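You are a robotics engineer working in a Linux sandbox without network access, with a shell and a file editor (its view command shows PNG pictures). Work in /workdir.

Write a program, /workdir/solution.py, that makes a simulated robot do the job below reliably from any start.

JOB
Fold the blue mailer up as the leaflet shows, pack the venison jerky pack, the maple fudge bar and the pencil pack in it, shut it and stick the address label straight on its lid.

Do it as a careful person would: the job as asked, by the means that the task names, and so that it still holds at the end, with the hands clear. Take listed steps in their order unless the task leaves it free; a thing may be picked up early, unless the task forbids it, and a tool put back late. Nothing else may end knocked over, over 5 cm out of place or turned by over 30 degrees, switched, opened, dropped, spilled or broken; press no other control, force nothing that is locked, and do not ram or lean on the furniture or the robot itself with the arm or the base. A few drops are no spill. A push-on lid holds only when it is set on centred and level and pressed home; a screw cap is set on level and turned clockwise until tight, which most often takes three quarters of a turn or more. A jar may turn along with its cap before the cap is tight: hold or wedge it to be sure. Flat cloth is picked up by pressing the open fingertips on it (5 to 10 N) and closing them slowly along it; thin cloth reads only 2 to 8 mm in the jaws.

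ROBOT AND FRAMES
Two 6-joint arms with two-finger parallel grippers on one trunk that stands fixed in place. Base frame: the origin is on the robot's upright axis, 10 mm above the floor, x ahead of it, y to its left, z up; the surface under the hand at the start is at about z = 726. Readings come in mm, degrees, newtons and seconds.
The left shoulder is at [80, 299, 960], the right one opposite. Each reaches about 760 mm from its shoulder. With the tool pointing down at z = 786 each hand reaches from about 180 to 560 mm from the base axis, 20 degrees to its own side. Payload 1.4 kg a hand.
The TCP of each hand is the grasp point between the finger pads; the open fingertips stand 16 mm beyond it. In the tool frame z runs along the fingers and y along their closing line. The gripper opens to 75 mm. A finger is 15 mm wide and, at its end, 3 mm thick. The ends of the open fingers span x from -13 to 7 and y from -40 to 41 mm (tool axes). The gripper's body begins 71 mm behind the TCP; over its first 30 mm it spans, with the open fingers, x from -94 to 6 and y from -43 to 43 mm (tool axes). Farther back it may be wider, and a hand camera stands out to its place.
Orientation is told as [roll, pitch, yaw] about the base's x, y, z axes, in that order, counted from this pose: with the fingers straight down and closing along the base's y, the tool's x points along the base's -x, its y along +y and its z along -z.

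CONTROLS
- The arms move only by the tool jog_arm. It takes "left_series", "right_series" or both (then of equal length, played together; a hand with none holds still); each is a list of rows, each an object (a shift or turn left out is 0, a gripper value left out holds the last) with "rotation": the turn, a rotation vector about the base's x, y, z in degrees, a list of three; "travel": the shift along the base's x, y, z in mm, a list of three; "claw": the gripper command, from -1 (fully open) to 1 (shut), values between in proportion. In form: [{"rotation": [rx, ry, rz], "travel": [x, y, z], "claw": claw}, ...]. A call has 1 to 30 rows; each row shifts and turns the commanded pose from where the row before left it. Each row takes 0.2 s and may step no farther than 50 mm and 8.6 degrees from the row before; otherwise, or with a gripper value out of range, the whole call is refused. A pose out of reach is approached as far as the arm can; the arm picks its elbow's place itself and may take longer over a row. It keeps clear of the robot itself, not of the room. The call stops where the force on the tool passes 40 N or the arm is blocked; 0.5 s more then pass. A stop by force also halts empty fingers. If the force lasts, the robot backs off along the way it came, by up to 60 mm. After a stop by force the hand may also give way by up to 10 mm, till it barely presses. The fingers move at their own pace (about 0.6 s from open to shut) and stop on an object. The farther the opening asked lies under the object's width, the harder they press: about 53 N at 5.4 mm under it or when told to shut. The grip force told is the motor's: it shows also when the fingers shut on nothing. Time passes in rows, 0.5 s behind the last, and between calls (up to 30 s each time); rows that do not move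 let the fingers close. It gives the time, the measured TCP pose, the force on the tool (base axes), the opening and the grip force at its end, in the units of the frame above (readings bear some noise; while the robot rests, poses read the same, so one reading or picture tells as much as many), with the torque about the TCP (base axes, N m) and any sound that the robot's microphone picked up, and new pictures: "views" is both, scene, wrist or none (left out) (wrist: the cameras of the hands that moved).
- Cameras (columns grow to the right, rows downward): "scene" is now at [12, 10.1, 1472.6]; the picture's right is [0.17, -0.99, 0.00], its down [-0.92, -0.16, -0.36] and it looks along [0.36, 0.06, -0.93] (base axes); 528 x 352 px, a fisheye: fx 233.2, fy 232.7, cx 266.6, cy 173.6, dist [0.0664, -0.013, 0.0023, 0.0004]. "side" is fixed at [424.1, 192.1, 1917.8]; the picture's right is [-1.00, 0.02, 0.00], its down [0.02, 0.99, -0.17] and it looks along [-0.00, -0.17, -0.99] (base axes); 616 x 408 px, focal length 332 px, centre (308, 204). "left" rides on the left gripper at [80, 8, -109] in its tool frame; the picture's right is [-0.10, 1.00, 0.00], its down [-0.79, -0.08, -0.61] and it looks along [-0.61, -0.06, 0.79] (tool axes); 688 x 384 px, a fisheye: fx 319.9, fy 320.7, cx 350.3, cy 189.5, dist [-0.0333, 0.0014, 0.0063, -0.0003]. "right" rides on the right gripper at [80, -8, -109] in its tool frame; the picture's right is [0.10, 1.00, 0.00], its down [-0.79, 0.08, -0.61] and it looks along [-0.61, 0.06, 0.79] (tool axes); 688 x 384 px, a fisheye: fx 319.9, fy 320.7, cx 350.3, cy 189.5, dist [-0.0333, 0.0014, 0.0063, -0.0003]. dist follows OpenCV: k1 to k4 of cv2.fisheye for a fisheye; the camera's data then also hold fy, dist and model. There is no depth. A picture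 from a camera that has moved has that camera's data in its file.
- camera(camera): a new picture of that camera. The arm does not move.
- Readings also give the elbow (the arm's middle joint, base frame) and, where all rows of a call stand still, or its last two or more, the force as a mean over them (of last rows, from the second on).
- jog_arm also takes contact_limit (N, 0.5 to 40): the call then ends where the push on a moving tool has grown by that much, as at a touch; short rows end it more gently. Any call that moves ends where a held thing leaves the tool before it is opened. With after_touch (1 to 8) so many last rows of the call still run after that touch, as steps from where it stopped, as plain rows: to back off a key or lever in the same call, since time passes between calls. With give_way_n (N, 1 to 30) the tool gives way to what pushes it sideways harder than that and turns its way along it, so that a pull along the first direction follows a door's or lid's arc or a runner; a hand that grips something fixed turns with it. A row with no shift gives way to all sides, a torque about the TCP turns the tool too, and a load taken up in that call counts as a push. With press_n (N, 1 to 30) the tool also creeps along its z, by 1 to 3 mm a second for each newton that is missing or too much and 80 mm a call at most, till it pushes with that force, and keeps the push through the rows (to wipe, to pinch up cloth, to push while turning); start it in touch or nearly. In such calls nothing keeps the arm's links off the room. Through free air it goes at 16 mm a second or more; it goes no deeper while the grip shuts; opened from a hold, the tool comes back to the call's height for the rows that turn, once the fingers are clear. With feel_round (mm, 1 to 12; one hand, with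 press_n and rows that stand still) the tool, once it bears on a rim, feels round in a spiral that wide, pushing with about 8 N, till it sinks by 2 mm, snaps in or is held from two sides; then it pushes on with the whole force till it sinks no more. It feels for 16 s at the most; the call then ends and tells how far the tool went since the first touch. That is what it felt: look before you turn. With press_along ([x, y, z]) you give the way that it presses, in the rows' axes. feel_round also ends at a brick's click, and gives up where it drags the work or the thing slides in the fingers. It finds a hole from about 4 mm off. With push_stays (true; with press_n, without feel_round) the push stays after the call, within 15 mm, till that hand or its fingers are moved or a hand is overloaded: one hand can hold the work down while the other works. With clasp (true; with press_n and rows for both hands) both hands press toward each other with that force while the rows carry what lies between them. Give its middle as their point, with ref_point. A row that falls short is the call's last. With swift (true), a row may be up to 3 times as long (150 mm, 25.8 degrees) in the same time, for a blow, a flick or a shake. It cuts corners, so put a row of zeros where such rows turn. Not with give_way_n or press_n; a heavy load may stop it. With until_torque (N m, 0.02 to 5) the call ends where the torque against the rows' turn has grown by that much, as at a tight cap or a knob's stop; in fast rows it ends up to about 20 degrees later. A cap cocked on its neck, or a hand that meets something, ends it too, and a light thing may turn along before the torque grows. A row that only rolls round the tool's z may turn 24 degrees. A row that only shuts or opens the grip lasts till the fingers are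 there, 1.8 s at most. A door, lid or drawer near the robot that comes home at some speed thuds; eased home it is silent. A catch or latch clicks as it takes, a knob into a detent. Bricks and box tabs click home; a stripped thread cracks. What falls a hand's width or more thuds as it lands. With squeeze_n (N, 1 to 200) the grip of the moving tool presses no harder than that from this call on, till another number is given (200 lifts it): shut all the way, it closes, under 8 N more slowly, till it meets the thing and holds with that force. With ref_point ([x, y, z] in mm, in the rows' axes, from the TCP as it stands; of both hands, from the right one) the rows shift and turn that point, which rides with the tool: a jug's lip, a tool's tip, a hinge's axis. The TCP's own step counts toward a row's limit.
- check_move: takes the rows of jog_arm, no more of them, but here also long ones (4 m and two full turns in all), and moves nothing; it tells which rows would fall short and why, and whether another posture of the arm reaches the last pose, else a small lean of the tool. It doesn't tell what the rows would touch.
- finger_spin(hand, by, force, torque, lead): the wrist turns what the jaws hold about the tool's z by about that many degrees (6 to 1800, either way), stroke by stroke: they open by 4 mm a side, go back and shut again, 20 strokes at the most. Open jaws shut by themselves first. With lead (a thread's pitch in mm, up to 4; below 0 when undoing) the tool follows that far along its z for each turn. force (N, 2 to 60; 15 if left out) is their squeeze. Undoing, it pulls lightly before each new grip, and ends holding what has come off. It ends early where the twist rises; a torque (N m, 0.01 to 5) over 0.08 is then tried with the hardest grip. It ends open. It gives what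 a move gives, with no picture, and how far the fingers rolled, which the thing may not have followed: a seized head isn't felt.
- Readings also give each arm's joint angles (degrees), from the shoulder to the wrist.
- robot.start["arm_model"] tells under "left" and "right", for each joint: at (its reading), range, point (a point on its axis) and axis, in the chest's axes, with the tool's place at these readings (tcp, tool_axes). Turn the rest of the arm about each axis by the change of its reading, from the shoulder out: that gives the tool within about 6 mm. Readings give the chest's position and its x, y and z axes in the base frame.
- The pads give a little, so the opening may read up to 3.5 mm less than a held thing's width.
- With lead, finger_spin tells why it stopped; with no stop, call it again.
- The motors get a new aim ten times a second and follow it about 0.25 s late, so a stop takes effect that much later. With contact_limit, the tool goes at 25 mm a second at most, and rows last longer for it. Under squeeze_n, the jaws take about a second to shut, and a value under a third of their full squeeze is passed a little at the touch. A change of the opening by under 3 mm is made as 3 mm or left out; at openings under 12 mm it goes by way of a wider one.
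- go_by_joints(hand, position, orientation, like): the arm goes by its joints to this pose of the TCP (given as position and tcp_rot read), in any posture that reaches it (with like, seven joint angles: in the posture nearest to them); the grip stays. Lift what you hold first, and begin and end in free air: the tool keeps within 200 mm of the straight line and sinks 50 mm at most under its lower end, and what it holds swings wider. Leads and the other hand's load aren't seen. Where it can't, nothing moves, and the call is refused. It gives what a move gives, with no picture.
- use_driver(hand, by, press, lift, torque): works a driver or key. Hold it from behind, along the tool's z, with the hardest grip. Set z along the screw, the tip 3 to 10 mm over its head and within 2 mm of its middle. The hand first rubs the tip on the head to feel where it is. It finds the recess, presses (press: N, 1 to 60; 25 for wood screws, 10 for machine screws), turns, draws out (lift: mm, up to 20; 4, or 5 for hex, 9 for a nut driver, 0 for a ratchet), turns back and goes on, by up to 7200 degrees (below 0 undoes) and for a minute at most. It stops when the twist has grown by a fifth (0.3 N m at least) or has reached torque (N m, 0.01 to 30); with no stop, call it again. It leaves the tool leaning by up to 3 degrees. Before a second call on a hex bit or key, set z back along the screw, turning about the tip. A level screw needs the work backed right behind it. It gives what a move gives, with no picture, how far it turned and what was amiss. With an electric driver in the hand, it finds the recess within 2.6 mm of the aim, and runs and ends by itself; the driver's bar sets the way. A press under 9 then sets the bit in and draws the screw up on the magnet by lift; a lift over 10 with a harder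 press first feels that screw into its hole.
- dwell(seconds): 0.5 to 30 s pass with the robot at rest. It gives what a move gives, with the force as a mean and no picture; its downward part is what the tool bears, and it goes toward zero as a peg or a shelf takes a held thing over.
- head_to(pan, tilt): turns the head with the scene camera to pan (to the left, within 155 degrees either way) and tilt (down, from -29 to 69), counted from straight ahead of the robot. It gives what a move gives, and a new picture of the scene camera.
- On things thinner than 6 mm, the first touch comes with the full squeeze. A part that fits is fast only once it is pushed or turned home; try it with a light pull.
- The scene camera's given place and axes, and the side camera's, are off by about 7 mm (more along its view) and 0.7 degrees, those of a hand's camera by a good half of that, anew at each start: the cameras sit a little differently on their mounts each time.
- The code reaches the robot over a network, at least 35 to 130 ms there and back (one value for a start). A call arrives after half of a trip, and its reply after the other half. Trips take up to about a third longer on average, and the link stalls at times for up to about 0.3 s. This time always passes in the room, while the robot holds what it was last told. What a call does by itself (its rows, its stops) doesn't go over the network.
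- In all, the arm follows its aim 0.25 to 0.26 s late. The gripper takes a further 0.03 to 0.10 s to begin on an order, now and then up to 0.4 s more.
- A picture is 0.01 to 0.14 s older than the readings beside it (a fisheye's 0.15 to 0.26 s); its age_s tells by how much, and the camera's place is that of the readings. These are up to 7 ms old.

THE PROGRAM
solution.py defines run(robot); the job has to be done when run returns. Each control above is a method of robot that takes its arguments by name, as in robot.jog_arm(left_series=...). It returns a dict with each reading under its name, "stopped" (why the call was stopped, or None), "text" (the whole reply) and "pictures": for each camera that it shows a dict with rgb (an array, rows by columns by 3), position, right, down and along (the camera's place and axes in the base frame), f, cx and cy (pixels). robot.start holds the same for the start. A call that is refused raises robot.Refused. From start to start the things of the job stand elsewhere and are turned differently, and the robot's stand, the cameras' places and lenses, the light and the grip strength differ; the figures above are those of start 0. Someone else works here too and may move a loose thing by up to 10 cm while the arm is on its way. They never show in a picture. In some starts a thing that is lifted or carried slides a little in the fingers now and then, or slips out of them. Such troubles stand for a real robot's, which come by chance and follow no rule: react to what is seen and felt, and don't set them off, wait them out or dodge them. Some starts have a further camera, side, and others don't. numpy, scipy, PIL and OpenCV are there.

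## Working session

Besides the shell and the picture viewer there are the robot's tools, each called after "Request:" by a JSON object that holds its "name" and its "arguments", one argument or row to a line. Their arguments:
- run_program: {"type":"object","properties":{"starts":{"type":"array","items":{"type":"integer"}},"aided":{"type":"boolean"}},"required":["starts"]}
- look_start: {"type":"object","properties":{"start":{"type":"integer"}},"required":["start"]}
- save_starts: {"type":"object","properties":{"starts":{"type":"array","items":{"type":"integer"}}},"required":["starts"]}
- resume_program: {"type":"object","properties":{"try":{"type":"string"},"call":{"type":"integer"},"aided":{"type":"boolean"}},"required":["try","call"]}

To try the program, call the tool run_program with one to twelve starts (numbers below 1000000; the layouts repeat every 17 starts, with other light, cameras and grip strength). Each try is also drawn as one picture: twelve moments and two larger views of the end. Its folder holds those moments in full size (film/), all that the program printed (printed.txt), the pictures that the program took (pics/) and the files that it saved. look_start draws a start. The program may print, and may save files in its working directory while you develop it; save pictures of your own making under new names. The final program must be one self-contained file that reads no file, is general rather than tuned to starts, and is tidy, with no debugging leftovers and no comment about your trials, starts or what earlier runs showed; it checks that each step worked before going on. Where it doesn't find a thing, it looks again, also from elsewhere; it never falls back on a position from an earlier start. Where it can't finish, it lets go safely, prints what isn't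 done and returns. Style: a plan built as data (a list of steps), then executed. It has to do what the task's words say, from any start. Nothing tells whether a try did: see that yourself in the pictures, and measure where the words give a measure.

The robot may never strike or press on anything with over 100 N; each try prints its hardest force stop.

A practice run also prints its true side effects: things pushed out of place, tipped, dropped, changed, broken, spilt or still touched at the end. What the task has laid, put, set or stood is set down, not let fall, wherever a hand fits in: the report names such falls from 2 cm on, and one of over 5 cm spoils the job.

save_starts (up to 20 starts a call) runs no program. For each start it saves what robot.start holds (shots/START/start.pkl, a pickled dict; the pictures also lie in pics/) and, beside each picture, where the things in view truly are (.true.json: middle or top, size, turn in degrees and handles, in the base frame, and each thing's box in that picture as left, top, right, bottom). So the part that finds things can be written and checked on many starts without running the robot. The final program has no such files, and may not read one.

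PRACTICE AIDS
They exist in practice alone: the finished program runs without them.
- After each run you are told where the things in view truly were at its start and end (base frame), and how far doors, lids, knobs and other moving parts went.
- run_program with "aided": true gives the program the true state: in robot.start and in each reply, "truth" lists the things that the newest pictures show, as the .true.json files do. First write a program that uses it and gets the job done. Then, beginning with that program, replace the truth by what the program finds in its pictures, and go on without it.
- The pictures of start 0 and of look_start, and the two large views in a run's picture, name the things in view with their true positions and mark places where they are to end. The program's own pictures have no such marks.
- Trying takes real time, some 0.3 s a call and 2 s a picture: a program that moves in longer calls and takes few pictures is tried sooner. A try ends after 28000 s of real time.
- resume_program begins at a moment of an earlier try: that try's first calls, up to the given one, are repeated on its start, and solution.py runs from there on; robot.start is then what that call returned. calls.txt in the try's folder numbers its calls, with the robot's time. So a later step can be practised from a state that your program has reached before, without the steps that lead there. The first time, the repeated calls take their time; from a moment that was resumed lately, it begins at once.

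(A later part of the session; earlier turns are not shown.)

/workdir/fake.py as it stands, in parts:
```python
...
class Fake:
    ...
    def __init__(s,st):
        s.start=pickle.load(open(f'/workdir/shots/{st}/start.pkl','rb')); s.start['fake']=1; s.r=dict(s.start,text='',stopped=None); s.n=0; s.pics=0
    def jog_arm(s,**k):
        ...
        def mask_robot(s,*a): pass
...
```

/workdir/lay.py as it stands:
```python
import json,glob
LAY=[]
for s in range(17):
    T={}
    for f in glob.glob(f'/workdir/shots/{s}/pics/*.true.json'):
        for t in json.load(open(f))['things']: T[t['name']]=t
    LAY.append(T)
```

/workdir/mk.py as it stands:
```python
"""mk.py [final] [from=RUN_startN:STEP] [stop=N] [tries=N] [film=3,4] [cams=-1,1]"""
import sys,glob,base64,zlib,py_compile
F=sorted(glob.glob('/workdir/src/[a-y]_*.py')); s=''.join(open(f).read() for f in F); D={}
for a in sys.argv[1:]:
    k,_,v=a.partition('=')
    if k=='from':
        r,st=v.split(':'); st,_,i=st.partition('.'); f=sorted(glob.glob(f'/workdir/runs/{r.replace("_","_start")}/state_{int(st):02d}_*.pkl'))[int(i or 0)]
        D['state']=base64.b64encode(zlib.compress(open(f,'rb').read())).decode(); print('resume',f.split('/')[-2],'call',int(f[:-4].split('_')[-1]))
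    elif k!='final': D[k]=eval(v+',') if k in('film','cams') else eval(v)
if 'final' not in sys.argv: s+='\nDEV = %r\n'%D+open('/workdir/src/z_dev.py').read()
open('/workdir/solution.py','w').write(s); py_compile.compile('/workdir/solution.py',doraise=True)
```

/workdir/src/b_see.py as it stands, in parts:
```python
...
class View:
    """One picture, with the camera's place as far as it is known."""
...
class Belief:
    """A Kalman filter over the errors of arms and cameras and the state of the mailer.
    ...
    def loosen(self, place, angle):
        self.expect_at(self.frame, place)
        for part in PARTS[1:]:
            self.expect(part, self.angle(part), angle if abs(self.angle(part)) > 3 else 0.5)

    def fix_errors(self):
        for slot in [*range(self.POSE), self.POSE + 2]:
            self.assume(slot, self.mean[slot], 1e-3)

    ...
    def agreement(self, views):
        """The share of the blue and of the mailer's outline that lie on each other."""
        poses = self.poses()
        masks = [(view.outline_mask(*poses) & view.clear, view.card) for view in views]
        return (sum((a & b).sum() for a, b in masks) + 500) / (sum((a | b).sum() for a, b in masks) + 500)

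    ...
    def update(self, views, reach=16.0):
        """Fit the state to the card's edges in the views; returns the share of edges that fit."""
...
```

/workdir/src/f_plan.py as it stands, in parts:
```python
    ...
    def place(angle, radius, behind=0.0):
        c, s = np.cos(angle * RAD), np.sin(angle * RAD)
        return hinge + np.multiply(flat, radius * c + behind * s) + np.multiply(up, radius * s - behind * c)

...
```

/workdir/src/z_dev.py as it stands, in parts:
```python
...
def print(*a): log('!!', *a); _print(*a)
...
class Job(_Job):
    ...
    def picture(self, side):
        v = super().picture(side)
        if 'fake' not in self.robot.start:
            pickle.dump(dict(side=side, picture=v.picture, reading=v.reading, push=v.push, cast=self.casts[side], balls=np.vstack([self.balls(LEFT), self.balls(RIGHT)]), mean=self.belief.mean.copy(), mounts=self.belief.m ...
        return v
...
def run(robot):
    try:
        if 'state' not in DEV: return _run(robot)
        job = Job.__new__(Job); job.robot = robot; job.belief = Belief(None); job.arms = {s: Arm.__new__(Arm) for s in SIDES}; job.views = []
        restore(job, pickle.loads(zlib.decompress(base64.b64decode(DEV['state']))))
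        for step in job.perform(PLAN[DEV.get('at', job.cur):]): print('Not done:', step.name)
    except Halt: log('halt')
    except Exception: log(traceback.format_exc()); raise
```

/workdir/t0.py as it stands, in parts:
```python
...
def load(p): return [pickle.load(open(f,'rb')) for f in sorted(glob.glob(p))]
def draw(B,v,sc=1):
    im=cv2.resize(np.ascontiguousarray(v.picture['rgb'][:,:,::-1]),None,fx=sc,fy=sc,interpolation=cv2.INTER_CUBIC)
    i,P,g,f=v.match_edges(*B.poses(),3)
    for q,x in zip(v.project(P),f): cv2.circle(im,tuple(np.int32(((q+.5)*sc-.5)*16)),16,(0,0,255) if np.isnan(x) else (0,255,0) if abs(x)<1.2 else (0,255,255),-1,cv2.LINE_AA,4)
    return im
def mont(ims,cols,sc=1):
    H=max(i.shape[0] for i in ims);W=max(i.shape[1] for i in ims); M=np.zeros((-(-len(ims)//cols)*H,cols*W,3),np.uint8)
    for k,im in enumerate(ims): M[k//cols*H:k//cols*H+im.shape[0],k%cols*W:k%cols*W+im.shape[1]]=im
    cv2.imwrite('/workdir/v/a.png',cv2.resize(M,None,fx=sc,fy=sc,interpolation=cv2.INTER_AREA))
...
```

```bash
cd /workdir && for r in runs/02[7-9]* runs/03[0-8]*; do if grep -q " pinch " $r/log.txt 2>/dev/null; then echo "## $r $(grep -h '^    pinch(\|^def pinch' $r/solution.py | tr '\n' ' ')"; grep -h -B7 -A3 " pinch " $r/log.txt | cut -c1-130; fi; done | head -70
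```

```text
## runs/035_start11 def pinch(d,s,u,V,W=75,A=35,tilt=0):     pinch(d,s,86,V,70,tilt=8)     pinch(d,s,178,-8,tilt=26) 
   lean 3.0 share -0.48
30 t112 lvl r at [86.1 86.4  3.7] err [0.1 1.4 1.2] F [ 1.1 -0.4 23.1] g 69.9
   lean 2.1 share 0.80
31 t113 lvl r at [86.  86.4  3.7] err [-0.   1.4  1.2] F [ 1.3 -0.3 22.8] g 69.9
   lean 2.3 share 0.79
32 t114 close r at [85.3 85.7  3.2] err [1.3 0.7 0.7] F [ 0.2  0.7 24.3] g 63.3
     blue m[362.0, -6.0, 727.0] y-89.0 t0
33 t120 pinch r at [86.8 83.7  2. ] err [ 2.8 -1.3 -0.5] F [ 2.9 -3.2 17.4] g 53.4
     blue m[362.0, -4.0, 727.0] y-89.0 t0 rbe=39
34 t122 rel r at [90.8 85.2 38.7] err [ 0.8  0.2 -1.3] F [-1.4  2.1 -2.2] g 74.4
     blue m[361.0, -2.0, 727.0] y-89.0 t0 rbe=17
--
   lean 2.6 share 0.30
44 t152 lvl l at [-86.5  86.    3.6] err [-0.5  1.   1.1] F [-0.4 -0.1 25. ] g 70.2
   lean 2.4 share 0.82
45 t153 lvl l at [-86.5  86.    3.6] err [-0.5  1.   1.1] F [-1.  -0.6 24.4] g 70.2
   lean 2.6 share 0.78
46 t155 close l at [-85.1  85.3   3.3] err [-1.1  0.3  0.8] F [ 0.8  1.9 24.2] g 64.2
     blue m[362.0, -1.0, 727.0] y-89.0 t0
47 t160 pinch l at [-90.2  84.6   2.6] err [-6.2 -0.4  0.1] F [ 2.2  4.5 17.8] g 52.8
     lbe=42
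48 t163 rel l at [-91.3  85.5  36.7] err [-1.3  0.5 -3.3] F [ 0.8  1.3 -2. ] g 75.0
     blue m[361.0, -3.0, 727.0] y-89.0 t0 lbe=19
## runs/036_start11 def pinch(d,s,u,V,W=75,A=35,tilt=0):     pinch(d,s,86,V,70,tilt=8)     pinch(d,s,178,-8,tilt=26) 
   lean 3.0 share 0.04
30 t113 lvl r at [87.8 86.2  3.1] err [1.8 1.2 0.6] F [-0.5  1.2 23.6] g 69.6
   lean 2.5 share 0.03
31 t114 lvl r at [87.  86.8  3.4] err [1.  1.8 0.9] F [ 0.   0.4 23.1] g 69.6
   lean 2.1 share 0.36
32 t116 close r at [84.6 86.7  3.7] err [0.6 1.7 1.2] F [ 1.8 -0.6 24.5] g 62.1
     blue m[362.0, -6.0, 727.0] y-89.0 t0
33 t121 pinch r at [86.4 84.5  1.6] err [ 2.4 -0.5 -0.9] F [ 1.1 -2.2 16.6] g 52.5
     blue m[362.0, -5.0, 727.0] y-88.0 t0 rbe=14
34 t124 rel r at [90.8 85.9 38.4] err [ 0.8  0.9 -1.6] F [-1.2  3.3 -2.8] g 74.7
     blue m[362.0, -4.0, 727.0] y-89.0 t0
--
     rbe=84
40 t145 away l at [-220.8    1.1  129.6] err [-0.8  1.1 -0.4] F [-1.5 -3.3  0.4] g 0.0
41 t147 away r at [221.5   1.  129.9] err [ 1.5  1.  -0.1] F [-0.2 -0.4 -0.5] g 59.7
42 t151 down l at [-86.9  86.6   3.2] err [-0.9  1.6  0.7] F [-0.  -0.8 25.1] g 70.2
   lean 3.0 share 0.36
43 t152 close l at [-85.9  85.8   3.3] err [-1.9  0.8  0.8] F [ 0.3  0.7 25.6] g 65.4
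     blue m[362.0, -2.0, 727.0] y-88.0 t0
44 t158 pinch l at [-87.1  85.4   2.1] err [-3.1  0.4 -0.4] F [ 3.1  3.3 18.4] g 50.1
     blue m[361.0, -6.0, 727.0] y-89.0 t0 lbe=16
45 t161 rel l at [-90.4  85.6  37. ] err [-0.4  0.6 -3. ] F [ 0.3 -0.2 -1.8] g 75.0
     blue m[361.0, -7.0, 727.0] y-89.0 t0 lbe=12
```

```bash
cd /workdir && python3 mk.py tries=3 && (python3 fake.py 0 2 7 & python3 fake.py 6 12 8; wait)
```

```text
0 calls 84 pics 46 sim 259 cpu 4  1:(382,-14,-90)
2 calls 126 pics 76 sim 373 cpu 18  1:(382,-65,-94) 2:(388,-38,-92) 4:(382,-35,-99) 4:(374,-31,-101) 5:(376,-50,-85) 5:(391,-101,-66) 7:(377,-54,-78)
7 calls 84 pics 46 sim 260 cpu 2  7:(346,-77,-109)
6 calls 92 pics 51 sim 279 cpu 15  1:(403,-43,-98) 2:(403,-20,-92)
12 calls 98 pics 56 sim 295 cpu 20  1:(390,-52,-95) 3:(360,-58,-96) 4:(372,-44,-109)
8 calls 91 pics 51 sim 276 cpu 4  3:(383,-112,-99) 7:(366,-56,-108)
```

Request:
{"name": "run_program", "arguments": {
  "starts": [0,2,12],
  "aided": true
}}

```text
start 0: the program crashed; ended at 101 s after 63 calls; force stops 0; side effects: none; picture: runs/056_start0/film.png
truly, at the start (base frame, mm): blue mailer middle [344.0, 66.0, 727.0], turned -126.0 degrees; venison jerky pack middle [338.0, 408.0, 737.0], turned -72.0 degrees; blue mailer inside top [347.0, 64.0, 728.0], turned -126.0 degrees; maple fudge bar middle [415.0, 430.0, 737.0], turned -74.0 degrees; pencil pack middle [492.0, 452.0, 737.0], turned -76.0 degrees; address label middle [300.0, -380.0, 801.0], turned -94.0 degrees; blue mailer left front ear middle [338.0, 220.0, 727.0], turned to -0.0 degrees (shut 90.0, open 0.0); blue mailer right outer wall middle [265.0, -43.0, 727.0], turned to -0.0 degrees (shut 90.0, open 0.0); blue mailer right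 wall top middle [241.0, -75.0, 727.0], turned to 0.0 degrees (shut 90.0, open 0.0); blue mailer right front ear middle [196.0, 23.0, 727.0], turned to -0.0 degrees (shut 90.0, open 0.0); blue mailer left wall top middle [446.0, 208.0, 727.0], turned to 0.0 degrees (shut 90.0, open 0.0); blue mailer left outer wall middle [422.0, 176.0, 727.0], turned to -0.0 degrees (shut 90.0, open 0.0); blue mailer right inner wall middle [218.0, -107.0, 727.0], turned to 0.0 degrees (shut 90.0, open 0.0); blue mailer right back ear middle [349.0, -87.0, 727.0], turned to 0.0 degrees (shut 90.0, open 0.0); blue mailer left inner wall middle [469.0, 240.0, 727.0], turned to 0.0 degrees (shut 90.0, open 0.0); treat tray middle [415.0, 430.0, 730.0], turned -74.0 degrees
truly, at the end (base frame, mm): blue mailer middle [344.0, 66.0, 727.0], turned -126.0 degrees; venison jerky pack middle [338.0, 408.0, 737.0], turned -72.0 degrees; blue mailer inside top [347.0, 64.0, 728.0], turned -126.0 degrees; maple fudge bar middle [415.0, 430.0, 737.0], turned -74.0 degrees; pencil pack middle [492.0, 452.0, 737.0], turned -76.0 degrees; address label middle [300.0, -380.0, 801.0], turned -94.0 degrees; blue mailer left front ear middle [338.0, 220.0, 727.0], turned to -0.0 degrees (shut 90.0, open 0.0); blue mailer right back ear middle [349.0, -87.0, 727.0], turned to 0.0 degrees (shut 90.0, open 0.0); blue mailer right outer wall middle [265.0, -43.0, 727.0], turned to -0.0 degrees (shut 90.0, open 0.0); blue mailer right wall top middle [241.0, -75.0, 727.0], turned to 0.0 degrees (shut 90.0, open 0.0); blue mailer right inner wall middle [218.0, -107.0, 727.0], turned to 0.0 degrees (shut 90.0, open 0.0); blue mailer right lid wing middle [430.0, -137.0, 727.0], turned to 0.0 degrees (shut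 90.0, open 0.0); blue mailer left outer wall middle [422.0, 176.0, 727.0], turned to -0.0 degrees (shut 90.0, open 0.0); blue mailer left wall top middle [446.0, 208.0, 727.0], turned to 0.0 degrees (shut 90.0, open 0.0); blue mailer front wall middle [266.0, 122.0, 727.0], turned to 0.0 degrees (shut 90.0, open 0.0); blue mailer left inner wall middle [469.0, 240.0, 727.0], turned to 0.0 degrees (shut 90.0, open 0.0)
truly, parts that move: blue mailer left front ear turns from 90 (shut) to 0 (open) degrees: -0 at the start, -0 to -0 on the way, -0 at the end; blue mailer right outer wall turns from 90 (shut) to 0 (open) degrees: -0 at the start, -0 to -0 on the way, -0 at the end; blue mailer right wall top turns from 90 (shut) to 0 (open) degrees: 0 at the start, 0 to 0 on the way, 0 at the end; blue mailer right front ear turns from 90 (shut) to 0 (open) degrees: -0 at the start, -0 to -0 on the way, -0 at the end; blue mailer left wall top turns from 90 (shut) to 0 (open) degrees: 0 at the start, 0 to 0 on the way, 0 at the end; blue mailer left outer wall turns from 90 (shut) to 0 (open) degrees: -0 at the start, -0 to -0 on the way, -0 at the end; blue mailer right inner wall turns from 90 (shut) to 0 (open) degrees: 0 at the start, 0 to 0 on the way, 0 at the end; blue mailer right back ear turns from 90 (shut) to 0 (open) degrees: 0 at the start, 0 to 0 on the way, 0 at the end
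Traceback (most recent call last):
  File "solution.py", line 1465, in run
    if 'state' not in DEV: return _run(robot)
                                  ~~~~^^^^^^^
  File "solution.py", line 1385, in run
    undone = job.perform(PLAN)
  File "solution.py", line 1241, in perform
    self.attempt(step, plan[number + 1:number + 9])
    ~~~~~~~~~~~~^^^^^^^^^^^^^^^^^^^^^^^^^^^^^^^^^^^
  File "solution.py", line 1452, in attempt
    super().attempt(step, later)
    ~~~~~~~~~~~~~~~^^^^^^^^^^^^^
  File "solution.py", line 1232, in attempt
    self.inspect(step.folds, earlier)
    ~~~~~~~~~~~~^^^^^^^^^^^^^^^^^^^^^
  File "solution.py", line 1440, in inspect
    finally: self.report('inspect %.2f' % self.belief.agreement(getattr(self, 'views', [])))
             ~~~~~~~~~~~^^^^^^^^^^^^^^^^^^^^^^^^^^^^^^^^^^^^^^^^^^^^^^^^^^^^^^^^^^^^^^^^^^^^
  File "solution.py", line 1434, in report
    log('  ', self.n, tag, f, 'err', f - [*t['centre'], t['yaw']] + [0, 0, 1] if t else '', ' '.join('%s %.0f/%.0f' % (short(tname(p)), B.angle(p), self.T.get(tname(p), {}).get('now', np.nan)) for p in PARTS[1:] if abs(B.angle(p) - self.T.get(tname(p), {}).get('now', 0)) > 3), 'fit %.2f' % FIT[0])
                                     ~~~~~~~~~~~~~~~~~~~~~~~~~~~~~^~~~~~~~~~~
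ValueError: operands could not be broadcast together with shapes (4,) (3,)

start 2: the program crashed; ended at 100 s after 63 calls; force stops 0; side effects: none; picture: runs/056_start2/film.png
truly, at the start (base frame, mm): blue mailer middle [453.0, -109.0, 731.0], turned -42.0 degrees; venison jerky pack middle [606.0, 253.0, 742.0], turned 99.0 degrees; blue mailer inside top [456.0, -106.0, 733.0], turned -42.0 degrees; maple fudge bar middle [527.0, 243.0, 742.0], turned 97.0 degrees; pencil pack middle [448.0, 234.0, 742.0], turned 95.0 degrees; address label middle [404.0, -452.0, 805.0], turned -102.0 degrees; label feeder middle [444.0, -460.0, 767.0], turned -102.0 degrees; blue mailer right front ear middle [479.0, -260.0, 731.0], turned to -0.0 degrees (shut 90.0, open 0.0); blue mailer front wall middle [389.0, -179.0, 731.0], turned to 0.0 degrees (shut 90.0, open 0.0); treat tray middle [527.0, 243.0, 734.0], turned 97.0 degrees
truly, at the end (base frame, mm): blue mailer middle [453.0, -109.0, 731.0], turned -42.0 degrees; venison jerky pack middle [606.0, 253.0, 742.0], turned 99.0 degrees; blue mailer inside top [456.0, -106.0, 733.0], turned -42.0 degrees; maple fudge bar middle [527.0, 243.0, 742.0], turned 97.0 degrees; pencil pack middle [448.0, 234.0, 742.0], turned 95.0 degrees; address label middle [404.0, -452.0, 805.0], turned -102.0 degrees; blue mailer left back ear middle [427.0, 43.0, 731.0], turned to 0.0 degrees (shut 90.0, open 0.0); blue mailer right front ear middle [479.0, -260.0, 731.0], turned to -0.0 degrees (shut 90.0, open 0.0); blue mailer front wall middle [389.0, -179.0, 731.0], turned to 0.0 degrees (shut 90.0, open 0.0); blue mailer left outer wall middle [354.0, -17.0, 731.0], turned to -0.0 degrees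 (shut 90.0, open 0.0); blue mailer left wall top middle [324.0, 10.0, 731.0], turned to 0.0 degrees (shut 90.0, open 0.0); blue mailer left lid wing middle [497.0, 108.0, 731.0], turned to 0.0 degrees (shut 90.0, open 0.0); blue mailer left inner wall middle [295.0, 36.0, 731.0], turned to 0.0 degrees (shut 90.0, open 0.0); blue mailer back wall middle [518.0, -38.0, 731.0], turned to -0.0 degrees (shut 90.0, open 0.0); label feeder middle [444.0, -460.0, 767.0], turned -102.0 degrees; blue mailer right outer wall middle [553.0, -200.0, 731.0], turned to -0.0 degrees (shut 90.0, open 0.0)
truly, parts that move: blue mailer right front ear turns from 90 (shut) to 0 (open) degrees: -0 at the start, -0 to -0 on the way, -0 at the end; blue mailer front wall turns from 90 (shut) to 0 (open) degrees: 0 at the start, 0 to 0 on the way, 0 at the end; blue mailer left back ear turns from 90 (shut) to 0 (open) degrees: 0 at the start, 0 to 0 on the way, 0 at the end; blue mailer left outer wall turns from 90 (shut) to 0 (open) degrees: -0 at the start, -0 to -0 on the way, -0 at the end; blue mailer left wall top turns from 90 (shut) to 0 (open) degrees: 0 at the start, 0 to 0 on the way, 0 at the end; blue mailer left lid wing turns from 90 (shut) to 0 (open) degrees: 0 at the start, 0 to 0 on the way, 0 at the end; blue mailer left inner wall turns from 90 (shut) to 0 (open) degrees: 0 at the start, 0 to 0 on the way, 0 at the end; blue mailer back wall turns from 90 (shut) to 0 (open) degrees: -0 at the start, -0 to -0 on the way, -0 at the end
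Traceback (most recent call last):
  File "solution.py", line 1465, in run
    if 'state' not in DEV: return _run(robot)
                                  ~~~~^^^^^^^
  File "solution.py", line 1385, in run
    undone = job.perform(PLAN)
  File "solution.py", line 1241, in perform
    self.attempt(step, plan[number + 1:number + 9])
    ~~~~~~~~~~~~^^^^^^^^^^^^^^^^^^^^^^^^^^^^^^^^^^^
  File "solution.py", line 1452, in attempt
    super().attempt(step, later)
    ~~~~~~~~~~~~~~~^^^^^^^^^^^^^
  File "solution.py", line 1232, in attempt
    self.inspect(step.folds, earlier)
    ~~~~~~~~~~~~^^^^^^^^^^^^^^^^^^^^^
  File "solution.py", line 1440, in inspect
    finally: self.report('inspect %.2f' % self.belief.agreement(getattr(self, 'views', [])))
             ~~~~~~~~~~~^^^^^^^^^^^^^^^^^^^^^^^^^^^^^^^^^^^^^^^^^^^^^^^^^^^^^^^^^^^^^^^^^^^^
  File "solution.py", line 1434, in report
    log('  ', self.n, tag, f, 'err', f - [*t['centre'], t['yaw']] + [0, 0, 1] if t else '', ' '.join('%s %.0f/%.0f' % (short(tname(p)), B.angle(p), self.T.get(tname(p), {}).get('now', np.nan)) for p in PARTS[1:] if abs(B.angle(p) - self.T.get(tname(p), {}).get('now', 0)) > 3), 'fit %.2f' % FIT[0])
                                     ~~~~~~~~~~~~~~~~~~~~~~~~~~~~~^~~~~~~~~~~
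ValueError: operands could not be broadcast together with shapes (4,) (3,)

start 12: the program crashed; ended at 95 s after 63 calls; force stops 0; side effects: none; picture: runs/056_start12/film.png
truly, at the start (base frame, mm): blue mailer middle [262.0, -180.0, 727.0], turned -84.0 degrees; venison jerky pack middle [415.0, 198.0, 738.0], turned -14.0 degrees; blue mailer inside top [266.0, -179.0, 729.0], turned -84.0 degrees; maple fudge bar middle [437.0, 275.0, 738.0], turned -16.0 degrees; pencil pack middle [460.0, 352.0, 738.0], turned -18.0 degrees; address label middle [295.0, -488.0, 801.0], turned -96.0 degrees; blue mailer back wall middle [357.0, -169.0, 727.0], turned to -0.0 degrees (shut 90.0, open 0.0); blue mailer lid middle [450.0, -158.0, 727.0], turned to -0.0 degrees (shut 90.0, open 0.0); blue mailer right back ear middle [369.0, -290.0, 727.0], turned to 0.0 degrees (shut 90.0, open 0.0); blue mailer left back ear middle [342.0, -48.0, 727.0], turned to 0.0 degrees (shut 90.0, open 0.0); blue mailer right lid wing middle [463.0, -272.0, 727.0], turned to 0.0 degrees (shut 90.0, open 0.0); blue mailer left inner wall middle [238.0, 33.0, 727.0], turned to 0.0 degrees (shut 90.0, open 0.0); blue mailer right outer wall middle [277.0, -314.0, 727.0], turned to -0.0 degrees (shut 90.0, open 0.0); blue mailer left lid wing middle [437.0, -45.0, 727.0], turned to 0.0 degrees (shut 90.0, open 0.0); blue mailer left wall top middle [242.0, -6.0, 727.0], turned to 0.0 degrees (shut 90.0, open 0.0); blue mailer left outer wall middle [247.0, -46.0, 727.0], turned to -0.0 degrees (shut 90.0, open 0.0)
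truly, at the end (base frame, mm): blue mailer middle [262.0, -180.0, 727.0], turned -84.0 degrees; venison jerky pack middle [415.0, 198.0, 738.0], turned -14.0 degrees; blue mailer inside top [266.0, -179.0, 729.0], turned -84.0 degrees; maple fudge bar middle [437.0, 275.0, 738.0], turned -16.0 degrees; pencil pack middle [460.0, 352.0, 738.0], turned -18.0 degrees; address label middle [295.0, -488.0, 801.0], turned -96.0 degrees; blue mailer right back ear middle [369.0, -290.0, 727.0], turned to 0.0 degrees (shut 90.0, open 0.0); blue mailer right outer wall middle [277.0, -314.0, 727.0], turned to -0.0 degrees (shut 90.0, open 0.0); blue mailer left inner wall middle [238.0, 33.0, 727.0], turned to 0.0 degrees (shut 90.0, open 0.0); blue mailer right wall top middle [281.0, -353.0, 727.0], turned to 0.0 degrees (shut 90.0, open 0.0); blue mailer left wall top middle [242.0, -6.0, 727.0], turned to 0.0 degrees (shut 90.0, open 0.0); blue mailer back wall middle [357.0, -169.0, 727.0], turned to -0.0 degrees (shut 90.0, open 0.0); blue mailer left back ear middle [342.0, -48.0, 727.0], turned to 0.0 degrees (shut 90.0, open 0.0); blue mailer right inner wall middle [286.0, -392.0, 727.0], turned to 0.0 degrees (shut 90.0, open 0.0); blue mailer left outer wall middle [247.0, -46.0, 727.0], turned to -0.0 degrees (shut 90.0, open 0.0); blue mailer right front ear middle [182.0, -311.0, 727.0], turned to -0.0 degrees (shut 90.0, open 0.0)
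truly, parts that move: blue mailer back wall turns from 90 (shut) to 0 (open) degrees: -0 at the start, -0 to -0 on the way, -0 at the end; blue mailer lid turns from 90 (shut) to 0 (open) degrees: -0 at the start, -0 to -0 on the way, -0 at the end; blue mailer right back ear turns from 90 (shut) to 0 (open) degrees: 0 at the start, 0 to 0 on the way, 0 at the end; blue mailer left back ear turns from 90 (shut) to 0 (open) degrees: 0 at the start, 0 to 0 on the way, 0 at the end; blue mailer right lid wing turns from 90 (shut) to 0 (open) degrees: 0 at the start, 0 to 0 on the way, 0 at the end; blue mailer left inner wall turns from 90 (shut) to 0 (open) degrees: 0 at the start, 0 to 0 on the way, 0 at the end; blue mailer right outer wall turns from 90 (shut) to 0 (open) degrees: -0 at the start, -0 to -0 on the way, -0 at the end; blue mailer left lid wing turns from 90 (shut) to 0 (open) degrees: 0 at the start, 0 to 0 on the way, 0 at the end
Traceback (most recent call last):
  File "solution.py", line 1465, in run
    if 'state' not in DEV: return _run(robot)
                                  ~~~~^^^^^^^
  File "solution.py", line 1385, in run
    undone = job.perform(PLAN)
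  File "solution.py", line 1241, in perform
    self.attempt(step, plan[number + 1:number + 9])
    ~~~~~~~~~~~~^^^^^^^^^^^^^^^^^^^^^^^^^^^^^^^^^^^
  File "solution.py", line 1452, in attempt
    super().attempt(step, later)
    ~~~~~~~~~~~~~~~^^^^^^^^^^^^^
  File "solution.py", line 1232, in attempt
    self.inspect(step.folds, earlier)
    ~~~~~~~~~~~~^^^^^^^^^^^^^^^^^^^^^
  File "solution.py", line 1440, in inspect
    finally: self.report('inspect %.2f' % self.belief.agreement(getattr(self, 'views', [])))
             ~~~~~~~~~~~^^^^^^^^^^^^^^^^^^^^^^^^^^^^^^^^^^^^^^^^^^^^^^^^^^^^^^^^^^^^^^^^^^^^
  File "solution.py", line 1434, in report
    log('  ', self.n, tag, f, 'err', f - [*t['centre'], t['yaw']] + [0, 0, 1] if t else '', ' '.join('%s %.0f/%.0f' % (short(tname(p)), B.angle(p), self.T.get(tname(p), {}).get('now', np.nan)) for p in PARTS[1:] if abs(B.angle(p) - self.T.get(tname(p), {}).get('now', 0)) > 3), 'fit %.2f' % FIT[0])
                                     ~~~~~~~~~~~~~~~~~~~~~~~~~~~~~^~~~~~~~~~~
ValueError: operands could not be broadcast together with shapes (4,) (3,)
```

```bash
cd /workdir && sed -i 's/+ \[0, 0, 1\] if t/+ [0, 0, 1, 0] if t/; s/except Exception: log(traceback.format_exc()); raise/except Exception: log(traceback.format_exc()); _print("CRASHED, see log.txt")/' src/z_dev.py && sed -i "s/text='',stopped=None); s.n=0/text='',stopped=None,truth=list(LAY[st].values())); s.n=0/" fake.py && cat runs/056*/log.txt | grep -v '^  File\|^    [a-z~ ]' | head -20; cat >> t0.py <<'E'
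def pic(f,B=None):
    d=pickle.load(open(f,'rb'))
    if B is None: B=Belief(d['mounts']); B.mean=d['mean'].copy(); B.fix_errors()
    v=View(d['side'],d['picture'],d['reading'],d['push'],d['cast']); B.place(v); v.mask_robot(d['balls']); v.T=d['T']; return B,v
E
cat > show.py <<'E'
"""show.py RUN_N cols scale [-e] calls... (a-b ranges, optional :lrs)"""
from t0 import *
run='/workdir/runs/'+sys.argv[1].replace('_','_start'); ims=[]; edges='-e' in sys.argv
for sp in sys.argv[4:]:
    if sp=='-e': continue
    if '_' in sp: run='/workdir/runs/'+sp.replace('_','_start'); continue
    k,_,cs=sp.partition(':'); a,_,b=k.partition('-')
    for f in sorted(glob.glob(run+'/p*.pkl')):
        n=int(f.split('/')[-1][1:-6])
        if int(a)<=n<=int(b or a) and f[-5] in (cs or 'lrs'):
            B,v=pic(f); im=draw(B,v) if edges else v.picture['rgb'][:,:,::-1].copy()
            im=cv2.rotate(im,1) if v.side else cv2.resize(im[50:242,92:436],(688,384),interpolation=cv2.INTER_CUBIC)
            cv2.putText(im,'%d%s'%(n,f[-5]),(4,30),0,1,(0,255,255),2); ims.append(im)
mont(ims,int(sys.argv[2]),float(sys.argv[3]))
E
python3 - <<'E'
from t0 import *
for st in (0,2,12):
    F=sorted(glob.glob(f'runs/056_start{st}/p*.pkl'))[-3:]; B,_=pic(F[0]); V=[pic(f,B)[1] for f in F]; m=B.mean[84:88].copy(); B.loosen(8,8); f=B.update(V,24)
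    print(st,m,B.mean[84:88],f,B.agreement(V),[round(B.agreement([v]),2) for v in V])
E
python3 mk.py tries=3 && python3 fake.py 0
```

```text
== 0 find the blank and learn the arms' errors  call 0 t0
Traceback (most recent call last):
ValueError: operands could not be broadcast together with shapes (4,) (3,) 

== 0 find the blank and learn the arms' errors  call 0 t0
Traceback (most recent call last):
ValueError: operands could not be broadcast together with shapes (4,) (3,) 

== 0 find the blank and learn the arms' errors  call 0 t0
Traceback (most recent call last):
ValueError: operands could not be broadcast together with shapes (4,) (3,) 

0 [ 340.98   68.34  724.06 -125.26] [ 341.24   67.99  724.06 -125.33] 0.96 0.9692752235539521 [np.float64(0.97), np.float64(0.93), np.float64(0.97)]
2 [ 450.69 -110.09  727.98  -42.34] [ 451.   -110.35  727.98  -42.48] 0.9176136363636364 0.9665636390396786 [np.float64(0.97), np.float64(0.91), np.float64(0.97)]
12 [ 260.35 -176.76  724.87  -83.45] [ 260.35 -176.48  724.87  -83.53] 0.9671361502347418 0.9671362374288447 [np.float64(0.96), np.float64(0.93), np.float64(0.98)]
0 calls 84 pics 46 sim 259 cpu 3  1:(382,-14,-90)
```

Request:
{"name": "run_program", "arguments": {
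  "starts": [0,12],
  "aided": true
}}

```text
start 0: the program ran to its end; ended at 910 s after 504 calls; force stops 4, the hardest at 40 N; side effects: none; picture: runs/057_start0/film.png
truly, at the start (base frame, mm): blue mailer middle [344.0, 66.0, 727.0], turned -126.0 degrees; venison jerky pack middle [338.0, 408.0, 737.0], turned -72.0 degrees; blue mailer inside top [347.0, 64.0, 728.0], turned -126.0 degrees; maple fudge bar middle [415.0, 430.0, 737.0], turned -74.0 degrees; pencil pack middle [492.0, 452.0, 737.0], turned -76.0 degrees; address label middle [300.0, -380.0, 801.0], turned -94.0 degrees; blue mailer left front ear middle [338.0, 220.0, 727.0], turned to -0.0 degrees (shut 90.0, open 0.0); blue mailer right outer wall middle [265.0, -43.0, 727.0], turned to -0.0 degrees (shut 90.0, open 0.0); blue mailer right wall top middle [241.0, -75.0, 727.0], turned to 0.0 degrees (shut 90.0, open 0.0); blue mailer right front ear middle [196.0, 23.0, 727.0], turned to -0.0 degrees (shut 90.0, open 0.0); blue mailer left wall top middle [446.0, 208.0, 727.0], turned to 0.0 degrees (shut 90.0, open 0.0); blue mailer left outer wall middle [422.0, 176.0, 727.0], turned to -0.0 degrees (shut 90.0, open 0.0); blue mailer right inner wall middle [218.0, -107.0, 727.0], turned to 0.0 degrees (shut 90.0, open 0.0); blue mailer right back ear middle [349.0, -87.0, 727.0], turned to 0.0 degrees (shut 90.0, open 0.0); blue mailer left inner wall middle [469.0, 240.0, 727.0], turned to 0.0 degrees (shut 90.0, open 0.0); treat tray middle [415.0, 430.0, 730.0], turned -74.0 degrees
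truly, at the end (base frame, mm): blue mailer middle [407.0, 11.0, 727.0], turned -95.0 degrees; venison jerky pack middle [338.0, 408.0, 737.0], turned -72.0 degrees; blue mailer inside top [411.0, 11.0, 729.0], turned -95.0 degrees; maple fudge bar middle [415.0, 430.0, 737.0], turned -74.0 degrees; pencil pack middle [492.0, 452.0, 737.0], turned -76.0 degrees; address label middle [300.0, -380.0, 801.0], turned -94.0 degrees; blue mailer right front ear middle [336.0, -105.0, 762.0], turned to 2.2 degrees (shut 90.0, open 0.0); blue mailer left front ear middle [350.0, 137.0, 762.0], turned to -11.3 degrees (shut 90.0, open 0.0); blue mailer right wall top middle [393.0, -163.0, 727.0], turned to 0.0 degrees (shut 90.0, open 0.0); blue mailer right outer wall middle [396.0, -124.0, 727.0], turned to 0.0 degrees (shut 90.0, open 0.0); blue mailer right inner wall middle [389.0, -202.0, 727.0], turned to -0.0 degrees (shut 90.0, open 0.0); blue mailer left outer wall middle [418.0, 146.0, 727.0], turned to 0.0 degrees (shut 90.0, open 0.0); blue mailer left wall top middle [421.0, 185.0, 727.0], turned to 0.0 degrees (shut 90.0, open 0.0); blue mailer left inner wall middle [424.0, 224.0, 727.0], turned to 0.0 degrees (shut 90.0, open 0.0); blue mailer right back ear middle [491.0, -118.0, 727.0], turned to 0.2 degrees (shut 90.0, open 0.0); blue mailer front wall middle [345.0, 16.0, 763.0], turned to 85.2 degrees (shut 90.0, open 0.0)
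truly, parts that move: blue mailer left front ear turns from 90 (shut) to 0 (open) degrees: -0 at the start, -26.1 to -0 on the way, -11.3 at the end; blue mailer right outer wall turns from 90 (shut) to 0 (open) degrees: -0 at the start, -0 to 0.1 on the way, 0 at the end; blue mailer right wall top turns from 90 (shut) to 0 (open) degrees: 0 at the start, 0 to 0 on the way, 0 at the end; blue mailer right front ear turns from 90 (shut) to 0 (open) degrees: -0 at the start, -26.1 to 11.6 on the way, 2.2 at the end; blue mailer left wall top turns from 90 (shut) to 0 (open) degrees: 0 at the start, 0 to 0 on the way, 0 at the end; blue mailer left outer wall turns from 90 (shut) to 0 (open) degrees: -0 at the start, -0 to 0.1 on the way, 0 at the end; blue mailer right inner wall turns from 90 (shut) to 0 (open) degrees: 0 at the start, 0 to 0 on the way, -0 at the end; blue mailer right back ear turns from 90 (shut) to 0 (open) degrees: 0 at the start, 0 to 0.2 on the way, 0.2 at the end
lift the front wall's edge: stopped in row 19 (right hand): the force on the tool passed its limit at 40 N (the readings are from after the stop); the commanded pose is now the measured one
lift the front wall's edge: stopped in row 10 (right hand): the force on the tool passed its limit at 40 N (the readings are from after the stop); the commanded pose is now the measured one
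fold the front wall up: stopped in row 7 (right hand): the force on the tool passed its limit at 40 N (the readings are from after the stop); the commanded pose is now the measured one
fold the right front ear in: the right hand does not hold the ear
fold the right front ear in: stopped in row 4 (left hand): the force on the tool passed its limit at 40 N (the readings are from after the stop); the commanded pose is now the measured one
fold the right front ear in: the right hand does not hold the ear

start 12: the program ran to its end; ended at 121 s after 81 calls; force stops 0; side effects: none; picture: runs/057_start12/film.png
truly, at the start (base frame, mm): blue mailer middle [262.0, -180.0, 727.0], turned -84.0 degrees; venison jerky pack middle [415.0, 198.0, 738.0], turned -14.0 degrees; blue mailer inside top [266.0, -179.0, 729.0], turned -84.0 degrees; maple fudge bar middle [437.0, 275.0, 738.0], turned -16.0 degrees; pencil pack middle [460.0, 352.0, 738.0], turned -18.0 degrees; address label middle [295.0, -488.0, 801.0], turned -96.0 degrees; blue mailer back wall middle [357.0, -169.0, 727.0], turned to -0.0 degrees (shut 90.0, open 0.0); blue mailer lid middle [450.0, -158.0, 727.0], turned to -0.0 degrees (shut 90.0, open 0.0); blue mailer right back ear middle [369.0, -290.0, 727.0], turned to 0.0 degrees (shut 90.0, open 0.0); blue mailer left back ear middle [342.0, -48.0, 727.0], turned to 0.0 degrees (shut 90.0, open 0.0); blue mailer right lid wing middle [463.0, -272.0, 727.0], turned to 0.0 degrees (shut 90.0, open 0.0); blue mailer left inner wall middle [238.0, 33.0, 727.0], turned to 0.0 degrees (shut 90.0, open 0.0); blue mailer right outer wall middle [277.0, -314.0, 727.0], turned to -0.0 degrees (shut 90.0, open 0.0); blue mailer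 left lid wing middle [437.0, -45.0, 727.0], turned to 0.0 degrees (shut 90.0, open 0.0); blue mailer left wall top middle [242.0, -6.0, 727.0], turned to 0.0 degrees (shut 90.0, open 0.0); blue mailer left outer wall middle [247.0, -46.0, 727.0], turned to -0.0 degrees (shut 90.0, open 0.0)
truly, at the end (base frame, mm): blue mailer middle [262.0, -180.0, 727.0], turned -84.0 degrees; venison jerky pack middle [415.0, 198.0, 738.0], turned -14.0 degrees; blue mailer inside top [266.0, -179.0, 729.0], turned -84.0 degrees; maple fudge bar middle [437.0, 275.0, 738.0], turned -16.0 degrees; pencil pack middle [460.0, 352.0, 738.0], turned -18.0 degrees; address label middle [295.0, -488.0, 801.0], turned -96.0 degrees; blue mailer right back ear middle [369.0, -290.0, 727.0], turned to 0.0 degrees (shut 90.0, open 0.0); blue mailer right outer wall middle [277.0, -314.0, 727.0], turned to -0.0 degrees (shut 90.0, open 0.0); blue mailer left inner wall middle [238.0, 33.0, 727.0], turned to 0.0 degrees (shut 90.0, open 0.0); blue mailer right wall top middle [281.0, -353.0, 727.0], turned to 0.0 degrees (shut 90.0, open 0.0); blue mailer left wall top middle [242.0, -6.0, 727.0], turned to 0.0 degrees (shut 90.0, open 0.0); blue mailer back wall middle [357.0, -169.0, 727.0], turned to -0.0 degrees (shut 90.0, open 0.0); blue mailer left back ear middle [342.0, -48.0, 727.0], turned to 0.0 degrees (shut 90.0, open 0.0); blue mailer right inner wall middle [286.0, -392.0, 727.0], turned to 0.0 degrees (shut 90.0, open 0.0); blue mailer left outer wall middle [247.0, -46.0, 727.0], turned to -0.0 degrees (shut 90.0, open 0.0); blue mailer right front ear middle [182.0, -311.0, 727.0], turned to -0.0 degrees (shut 90.0, open 0.0)
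truly, parts that move: blue mailer back wall turns from 90 (shut) to 0 (open) degrees: -0 at the start, -0 to -0 on the way, -0 at the end; blue mailer lid turns from 90 (shut) to 0 (open) degrees: -0 at the start, -0 to -0 on the way, -0 at the end; blue mailer right back ear turns from 90 (shut) to 0 (open) degrees: 0 at the start, 0 to 0 on the way, 0 at the end; blue mailer left back ear turns from 90 (shut) to 0 (open) degrees: 0 at the start, 0 to 0 on the way, 0 at the end; blue mailer right lid wing turns from 90 (shut) to 0 (open) degrees: 0 at the start, 0 to 0 on the way, 0 at the end; blue mailer left inner wall turns from 90 (shut) to 0 (open) degrees: 0 at the start, 0 to 0 on the way, 0 at the end; blue mailer right outer wall turns from 90 (shut) to 0 (open) degrees: -0 at the start, -0 to -0 on the way, -0 at the end; blue mailer left lid wing turns from 90 (shut) to 0 (open) degrees: 0 at the start, 0 to 0 on the way, 0 at the end
lift the front wall's edge: a pose was out of reach
lift the front wall's edge: a pose was out of reach
lift the front wall's edge: a pose was out of reach
```

```bash
cd /workdir; head -75 runs/057_start0/log.txt | cut -c1-150; echo; cut -c1-330 runs/057_start12/log.txt | head
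```

```text
== 0 find the blank and learn the arms' errors  call 0 t0
   63 inspect 0.97 [ 340.8   68.7  724.3 -125.3] err [-3.2  2.7 -1.7  0.7]  fit 0.95
== 1 lift the front wall's edge  call 63 t101
   drag to [385.7 -10.1 724.3] -92
   67 peek [ 340.6   68.3  724.3 -125.4] err [-3.4  2.3 -1.7  0.6]  fit 0.92
   68 t110 l [-71.3  23.4   2.6] err [-1.3 -1.6 -0.4] F [-0.8  0.1 17.2] g 0.0
   68 t110 r [70.9 23.5  4.6] err [ 0.9 -1.5  1.6] F [-0.5 -3.4 23.5] g 0.0
      69 blue[378, 16, 727] y-105 t0 ['stopped in row 19 (right hand): the force on the tool passed its limit at 40 N (the readings are from after the
   69 t115 l [-49.5  55.2   2.9] err [0. 0. 0.] F [-1.7  0.1  6.5] g 0.0
   69 t115 r [ 76.  120.3   4.7] err [0. 0. 0.] F [ 3.9 -1.7  2.7] g 0.0
!! lift the front wall's edge: stopped in row 19 (right hand): the force on the tool passed its limit at 40 N (the readings are from after the stop); 
   70 t116 l [-88.2  25.3   3. ] err [0.1 0.  0.1] F [-1.4  0.8  6.8] g 0.0
   71 t118 l [-86.8 400.2 818.3] err [ 1.1 -0.4 -1.1] F [ 0.5  0.8 -1.2] g 0.0
   72 t120 r [52.5 11.7  4.7] err [0.1 0.1 0. ] F [ 2.4 -3.5  3.3] g 0.0
   73 t122 r [ 83.3 383.9 818.4] err [ 1.6 -0.4 -1.1] F [-1.5 -0.4 -1.8] g 0.0
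   78 inspect 0.96 [ 375.7   18.2  724.3 -105. ] err [-2.3  2.2 -1.7  0. ]  fit 0.98
== 1 lift the front wall's edge  call 78 t128
   drag to [382.4  -8.3 724.3] -91
   82 peek [ 374.9   18.   724.3 -105. ] err [-3.1  2.  -1.7 -0. ]  fit 0.89
   83 t138 l [-68.   24.1   2.3] err [ 2.  -0.9 -0.7] F [-1.7 -2.1 20.2] g 0.0
   83 t138 r [72.5 26.4  2.8] err [ 2.5  1.4 -0.2] F [ 3.4 -1.  26.5] g 0.0
      84 blue[381, 10, 727] y-103 t0 ['stopped in row 10 (right hand): the force on the tool passed its limit at 40 N (the readings are from after the
   84 t141 l [-61.9  24.6   3. ] err [0. 0. 0.] F [-1.3 -1.6  6.9] g 0.0
   84 t141 r [79.7 35.2  3.5] err [0. 0. 0.] F [ 2.  -2.8  2.3] g 0.0
!! lift the front wall's edge: stopped in row 10 (right hand): the force on the tool passed its limit at 40 N (the readings are from after the stop); 
   85 t143 l [-80.5  31.2   3.1] err [ 0.1 -0.   0.1] F [-2.  -0.9  6.5] g 0.0
   86 t145 l [-82.9 398.3 817. ] err [ 1.1 -2.3 -1.8] F [ 0.6 -0.  -2.6] g 0.0
   87 t146 r [59.9  8.4  3.3] err [ 0.4  0.2 -0.2] F [ 0.3 -2.3  2.6] g 0.0
   88 t148 r [ 87.8 381.2 815.6] err [ 2.   1.2 -3.2] F [-0.  -0.4 -0.8] g 0.0
   93 inspect 0.96 [ 378.6   11.1  724.3 -102.6] err [-2.4  1.1 -1.7  0.4]  fit 0.97
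== 1 lift the front wall's edge  call 93 t155
   drag to [383.6  -9.2 724.3] -92
   97 peek [ 378.2   11.2  724.3 -102.6] err [-2.8  1.2 -1.7  0.4]  fit 0.89
   98 t166 l [-68.5  23.6   2.3] err [ 1.5 -1.4 -0.7] F [-2.4  0.7 19.6] g 0.0
   98 t166 r [71.7 28.5  3.1] err [1.7 3.5 0.1] F [ 4.3 -0.9 24.3] g 0.0
      99 blue[383, 6, 727] y-102 t0
   99 t168 l [-62.9  23.    3.4] err [-8.2  2.4  0.4] F [-7.9  1.2 17.1] g 0.0
   99 t168 r [77.8 36.4  2.7] err [ -5.1 -10.6  -0.3] F [-1.1 -7.6 14.1] g 0.0
      100 blue[384, 4, 727] y-101 t0
   100 t170 l [-53.5  19.6  90.2] err [ 1.1 -1.  -2.8] F [ 0.3  0.1 -2.3] g 0.0
   100 t170 r [83.6 49.9 91.4] err [ 0.8  2.9 -1.6] F [-0.  -0.4 -2.6] g 0.0
   105 inspect 0.96 [ 381.2    6.   724.3 -100.7] err [-2.8  2.  -1.7  0.3]  fit 0.98
   drag to [383.7  -9.5 724.3] -92
   109 peek [ 380.6    5.9  724.3 -100.8] err [-3.4  1.9 -1.7  0.2]  fit 0.89
   110 t188 l [-69.   23.1   2.3] err [ 1.  -1.9 -0.7] F [-3.3 -2.6 18.3] g 0.0
   110 t188 r [72. 28.  3.] err [2. 3. 0.] F [ 3.6 -1.8 23.6] g 0.0
   111 t190 l [-65.   22.7   3.5] err [-6.8  3.4  0.5] F [-7.6  2.1 19.4] g 0.0
   111 t190 r [75.6 31.6  2.8] err [-4.4 -9.2 -0.2] F [-3.2 -5.9 14. ] g 0.0
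      112 blue[385, 2, 727] y-100 t0
   112 t192 l [-59.7  17.1  90.8] err [-1.4 -2.2 -2.2] F [ 1.5  4.  -2.3] g 0.0
   112 t192 r [80.1 43.8 91.3] err [ 0.1  3.  -1.7] F [-1.6  0.8 -2.7] g 0.0
   117 inspect 0.96 [ 382.     3.6  724.3 -100. ] err [-3.   1.6 -1.7  0. ]  fit 0.98
   drag to [378.8  -8.4 724.3] -89
   121 peek [ 381.2    3.6  724.3 -100. ] err [-3.8  1.6 -1.7  0. ]  fit 0.89
   122 t209 l [-68.4  22.7   2.1] err [ 1.6 -2.3 -0.9] F [-2.7 -3.1 21.3] g 0.0
   122 t209 r [72.  28.3  3. ] err [2.  3.3 0. ] F [ 3.6 -1.2 25. ] g 0.0
   123 t211 l [-66.1  21.    3.6] err [-5.1 10.3  0.6] F [-6.5  2.8 17.6] g 0.0
   123 t211 r [74.5 30.7  2.5] err [-2.1 -5.6 -0.5] F [ 0.2 -8.5 17.3] g 0.0
      124 blue[385, 1, 727] y-100 t0
   124 t213 l [-59.8  11.1  91.4] err [ 1.2  0.4 -1.6] F [ 0.6  2.8 -2.1] g 0.0
   124 t213 r [77.5 38.6 92.3] err [ 0.9  2.3 -0.7] F [ 0.2  0.6 -1.5] g 0.0
   129 inspect 0.96 [382.    3.1 724.3 -99.8] err [-3.   2.1 -1.7  0.2]  fit 0.98
   drag to [378.6   3.  724.3] -91
   133 peek [381.7   3.1 724.3 -99.9] err [-3.3  2.1 -1.7  0.1]  fit 0.88
   134 t230 l [-68.8  22.7   2.3] err [ 1.2 -2.3 -0.7] F [-2.1 -1.1 20.9] g 0.0
   134 t230 r [71.7 28.5  3.1] err [1.7 3.5 0.1] F [ 3.2 -2.8 22.2] g 0.0
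   135 t232 l [-69.3  21.7   4. ] err [ 3.2 11.3  1. ] F [-0.1  7.1 10.8] g 0.0
   135 t232 r [72.1 27.5  2.5] err [ 6.2 -4.9 -0.5] F [ 5.7 -6.9 21.3] g 0.0
      136 blue[385, 2, 727] y-100 t0
   136 t234 l [-73.1   8.3  91.5] err [-0.7 -2.1 -1.5] F [ 0.1 -0.3 -2.9] g 0.0
   136 t234 r [68.4 35.7 89.5] err [ 2.5  3.3 -3.5] F [ 0.5 -0.1 -1.9] g 0.0
   141 inspect 0.96 [382.2   3.5 724.3 -99.8] err [-2.8  1.5 -1.7  0.2]  fit 0.98
   drag to [386.5  -9.8 724.3] -92
   145 peek [381.8   3.5 724.3 -99.8] err [-3.2  1.5 -1.7  0.2]  fit 0.89
   146 t252 l [-69.5  22.6   2.1] err [ 0.5 -2.4 -0.9] F [-2.6  0.2 21.4] g 0.0

== 0 find the blank and learn the arms' errors  call 0 t0
   63 inspect 0.97 [ 260.6 -176.9  724.8  -83.5] err [-1.4  3.1 -1.2  0.5]  fit 0.97
== 1 lift the front wall's edge  call 63 t95
   drag to [384.9 -44.  724.8] -95
      64 ['left hand out of reach, approached as far as the arm can: row 6 (row 6: the arm would meet the other arm; short by 6.0 mm and 0.0 degrees)']
!! lift the front wall's edge: a pose was out of reach
   69 inspect 0.97 [ 260.7 -176.7  724.8  -83.5] err [-1.3  3.3 -1.2  0.5]  fit 0.98
== 1 lift the front wall's edge  call 69 t103
   drag to [384.8 -45.6 724.8] -96
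      70 ['left hand out of reach, approached as far as the arm can: row 6 (row 6: the arm would meet the other arm; short by 8.0 mm and 0.0 degrees)']
```

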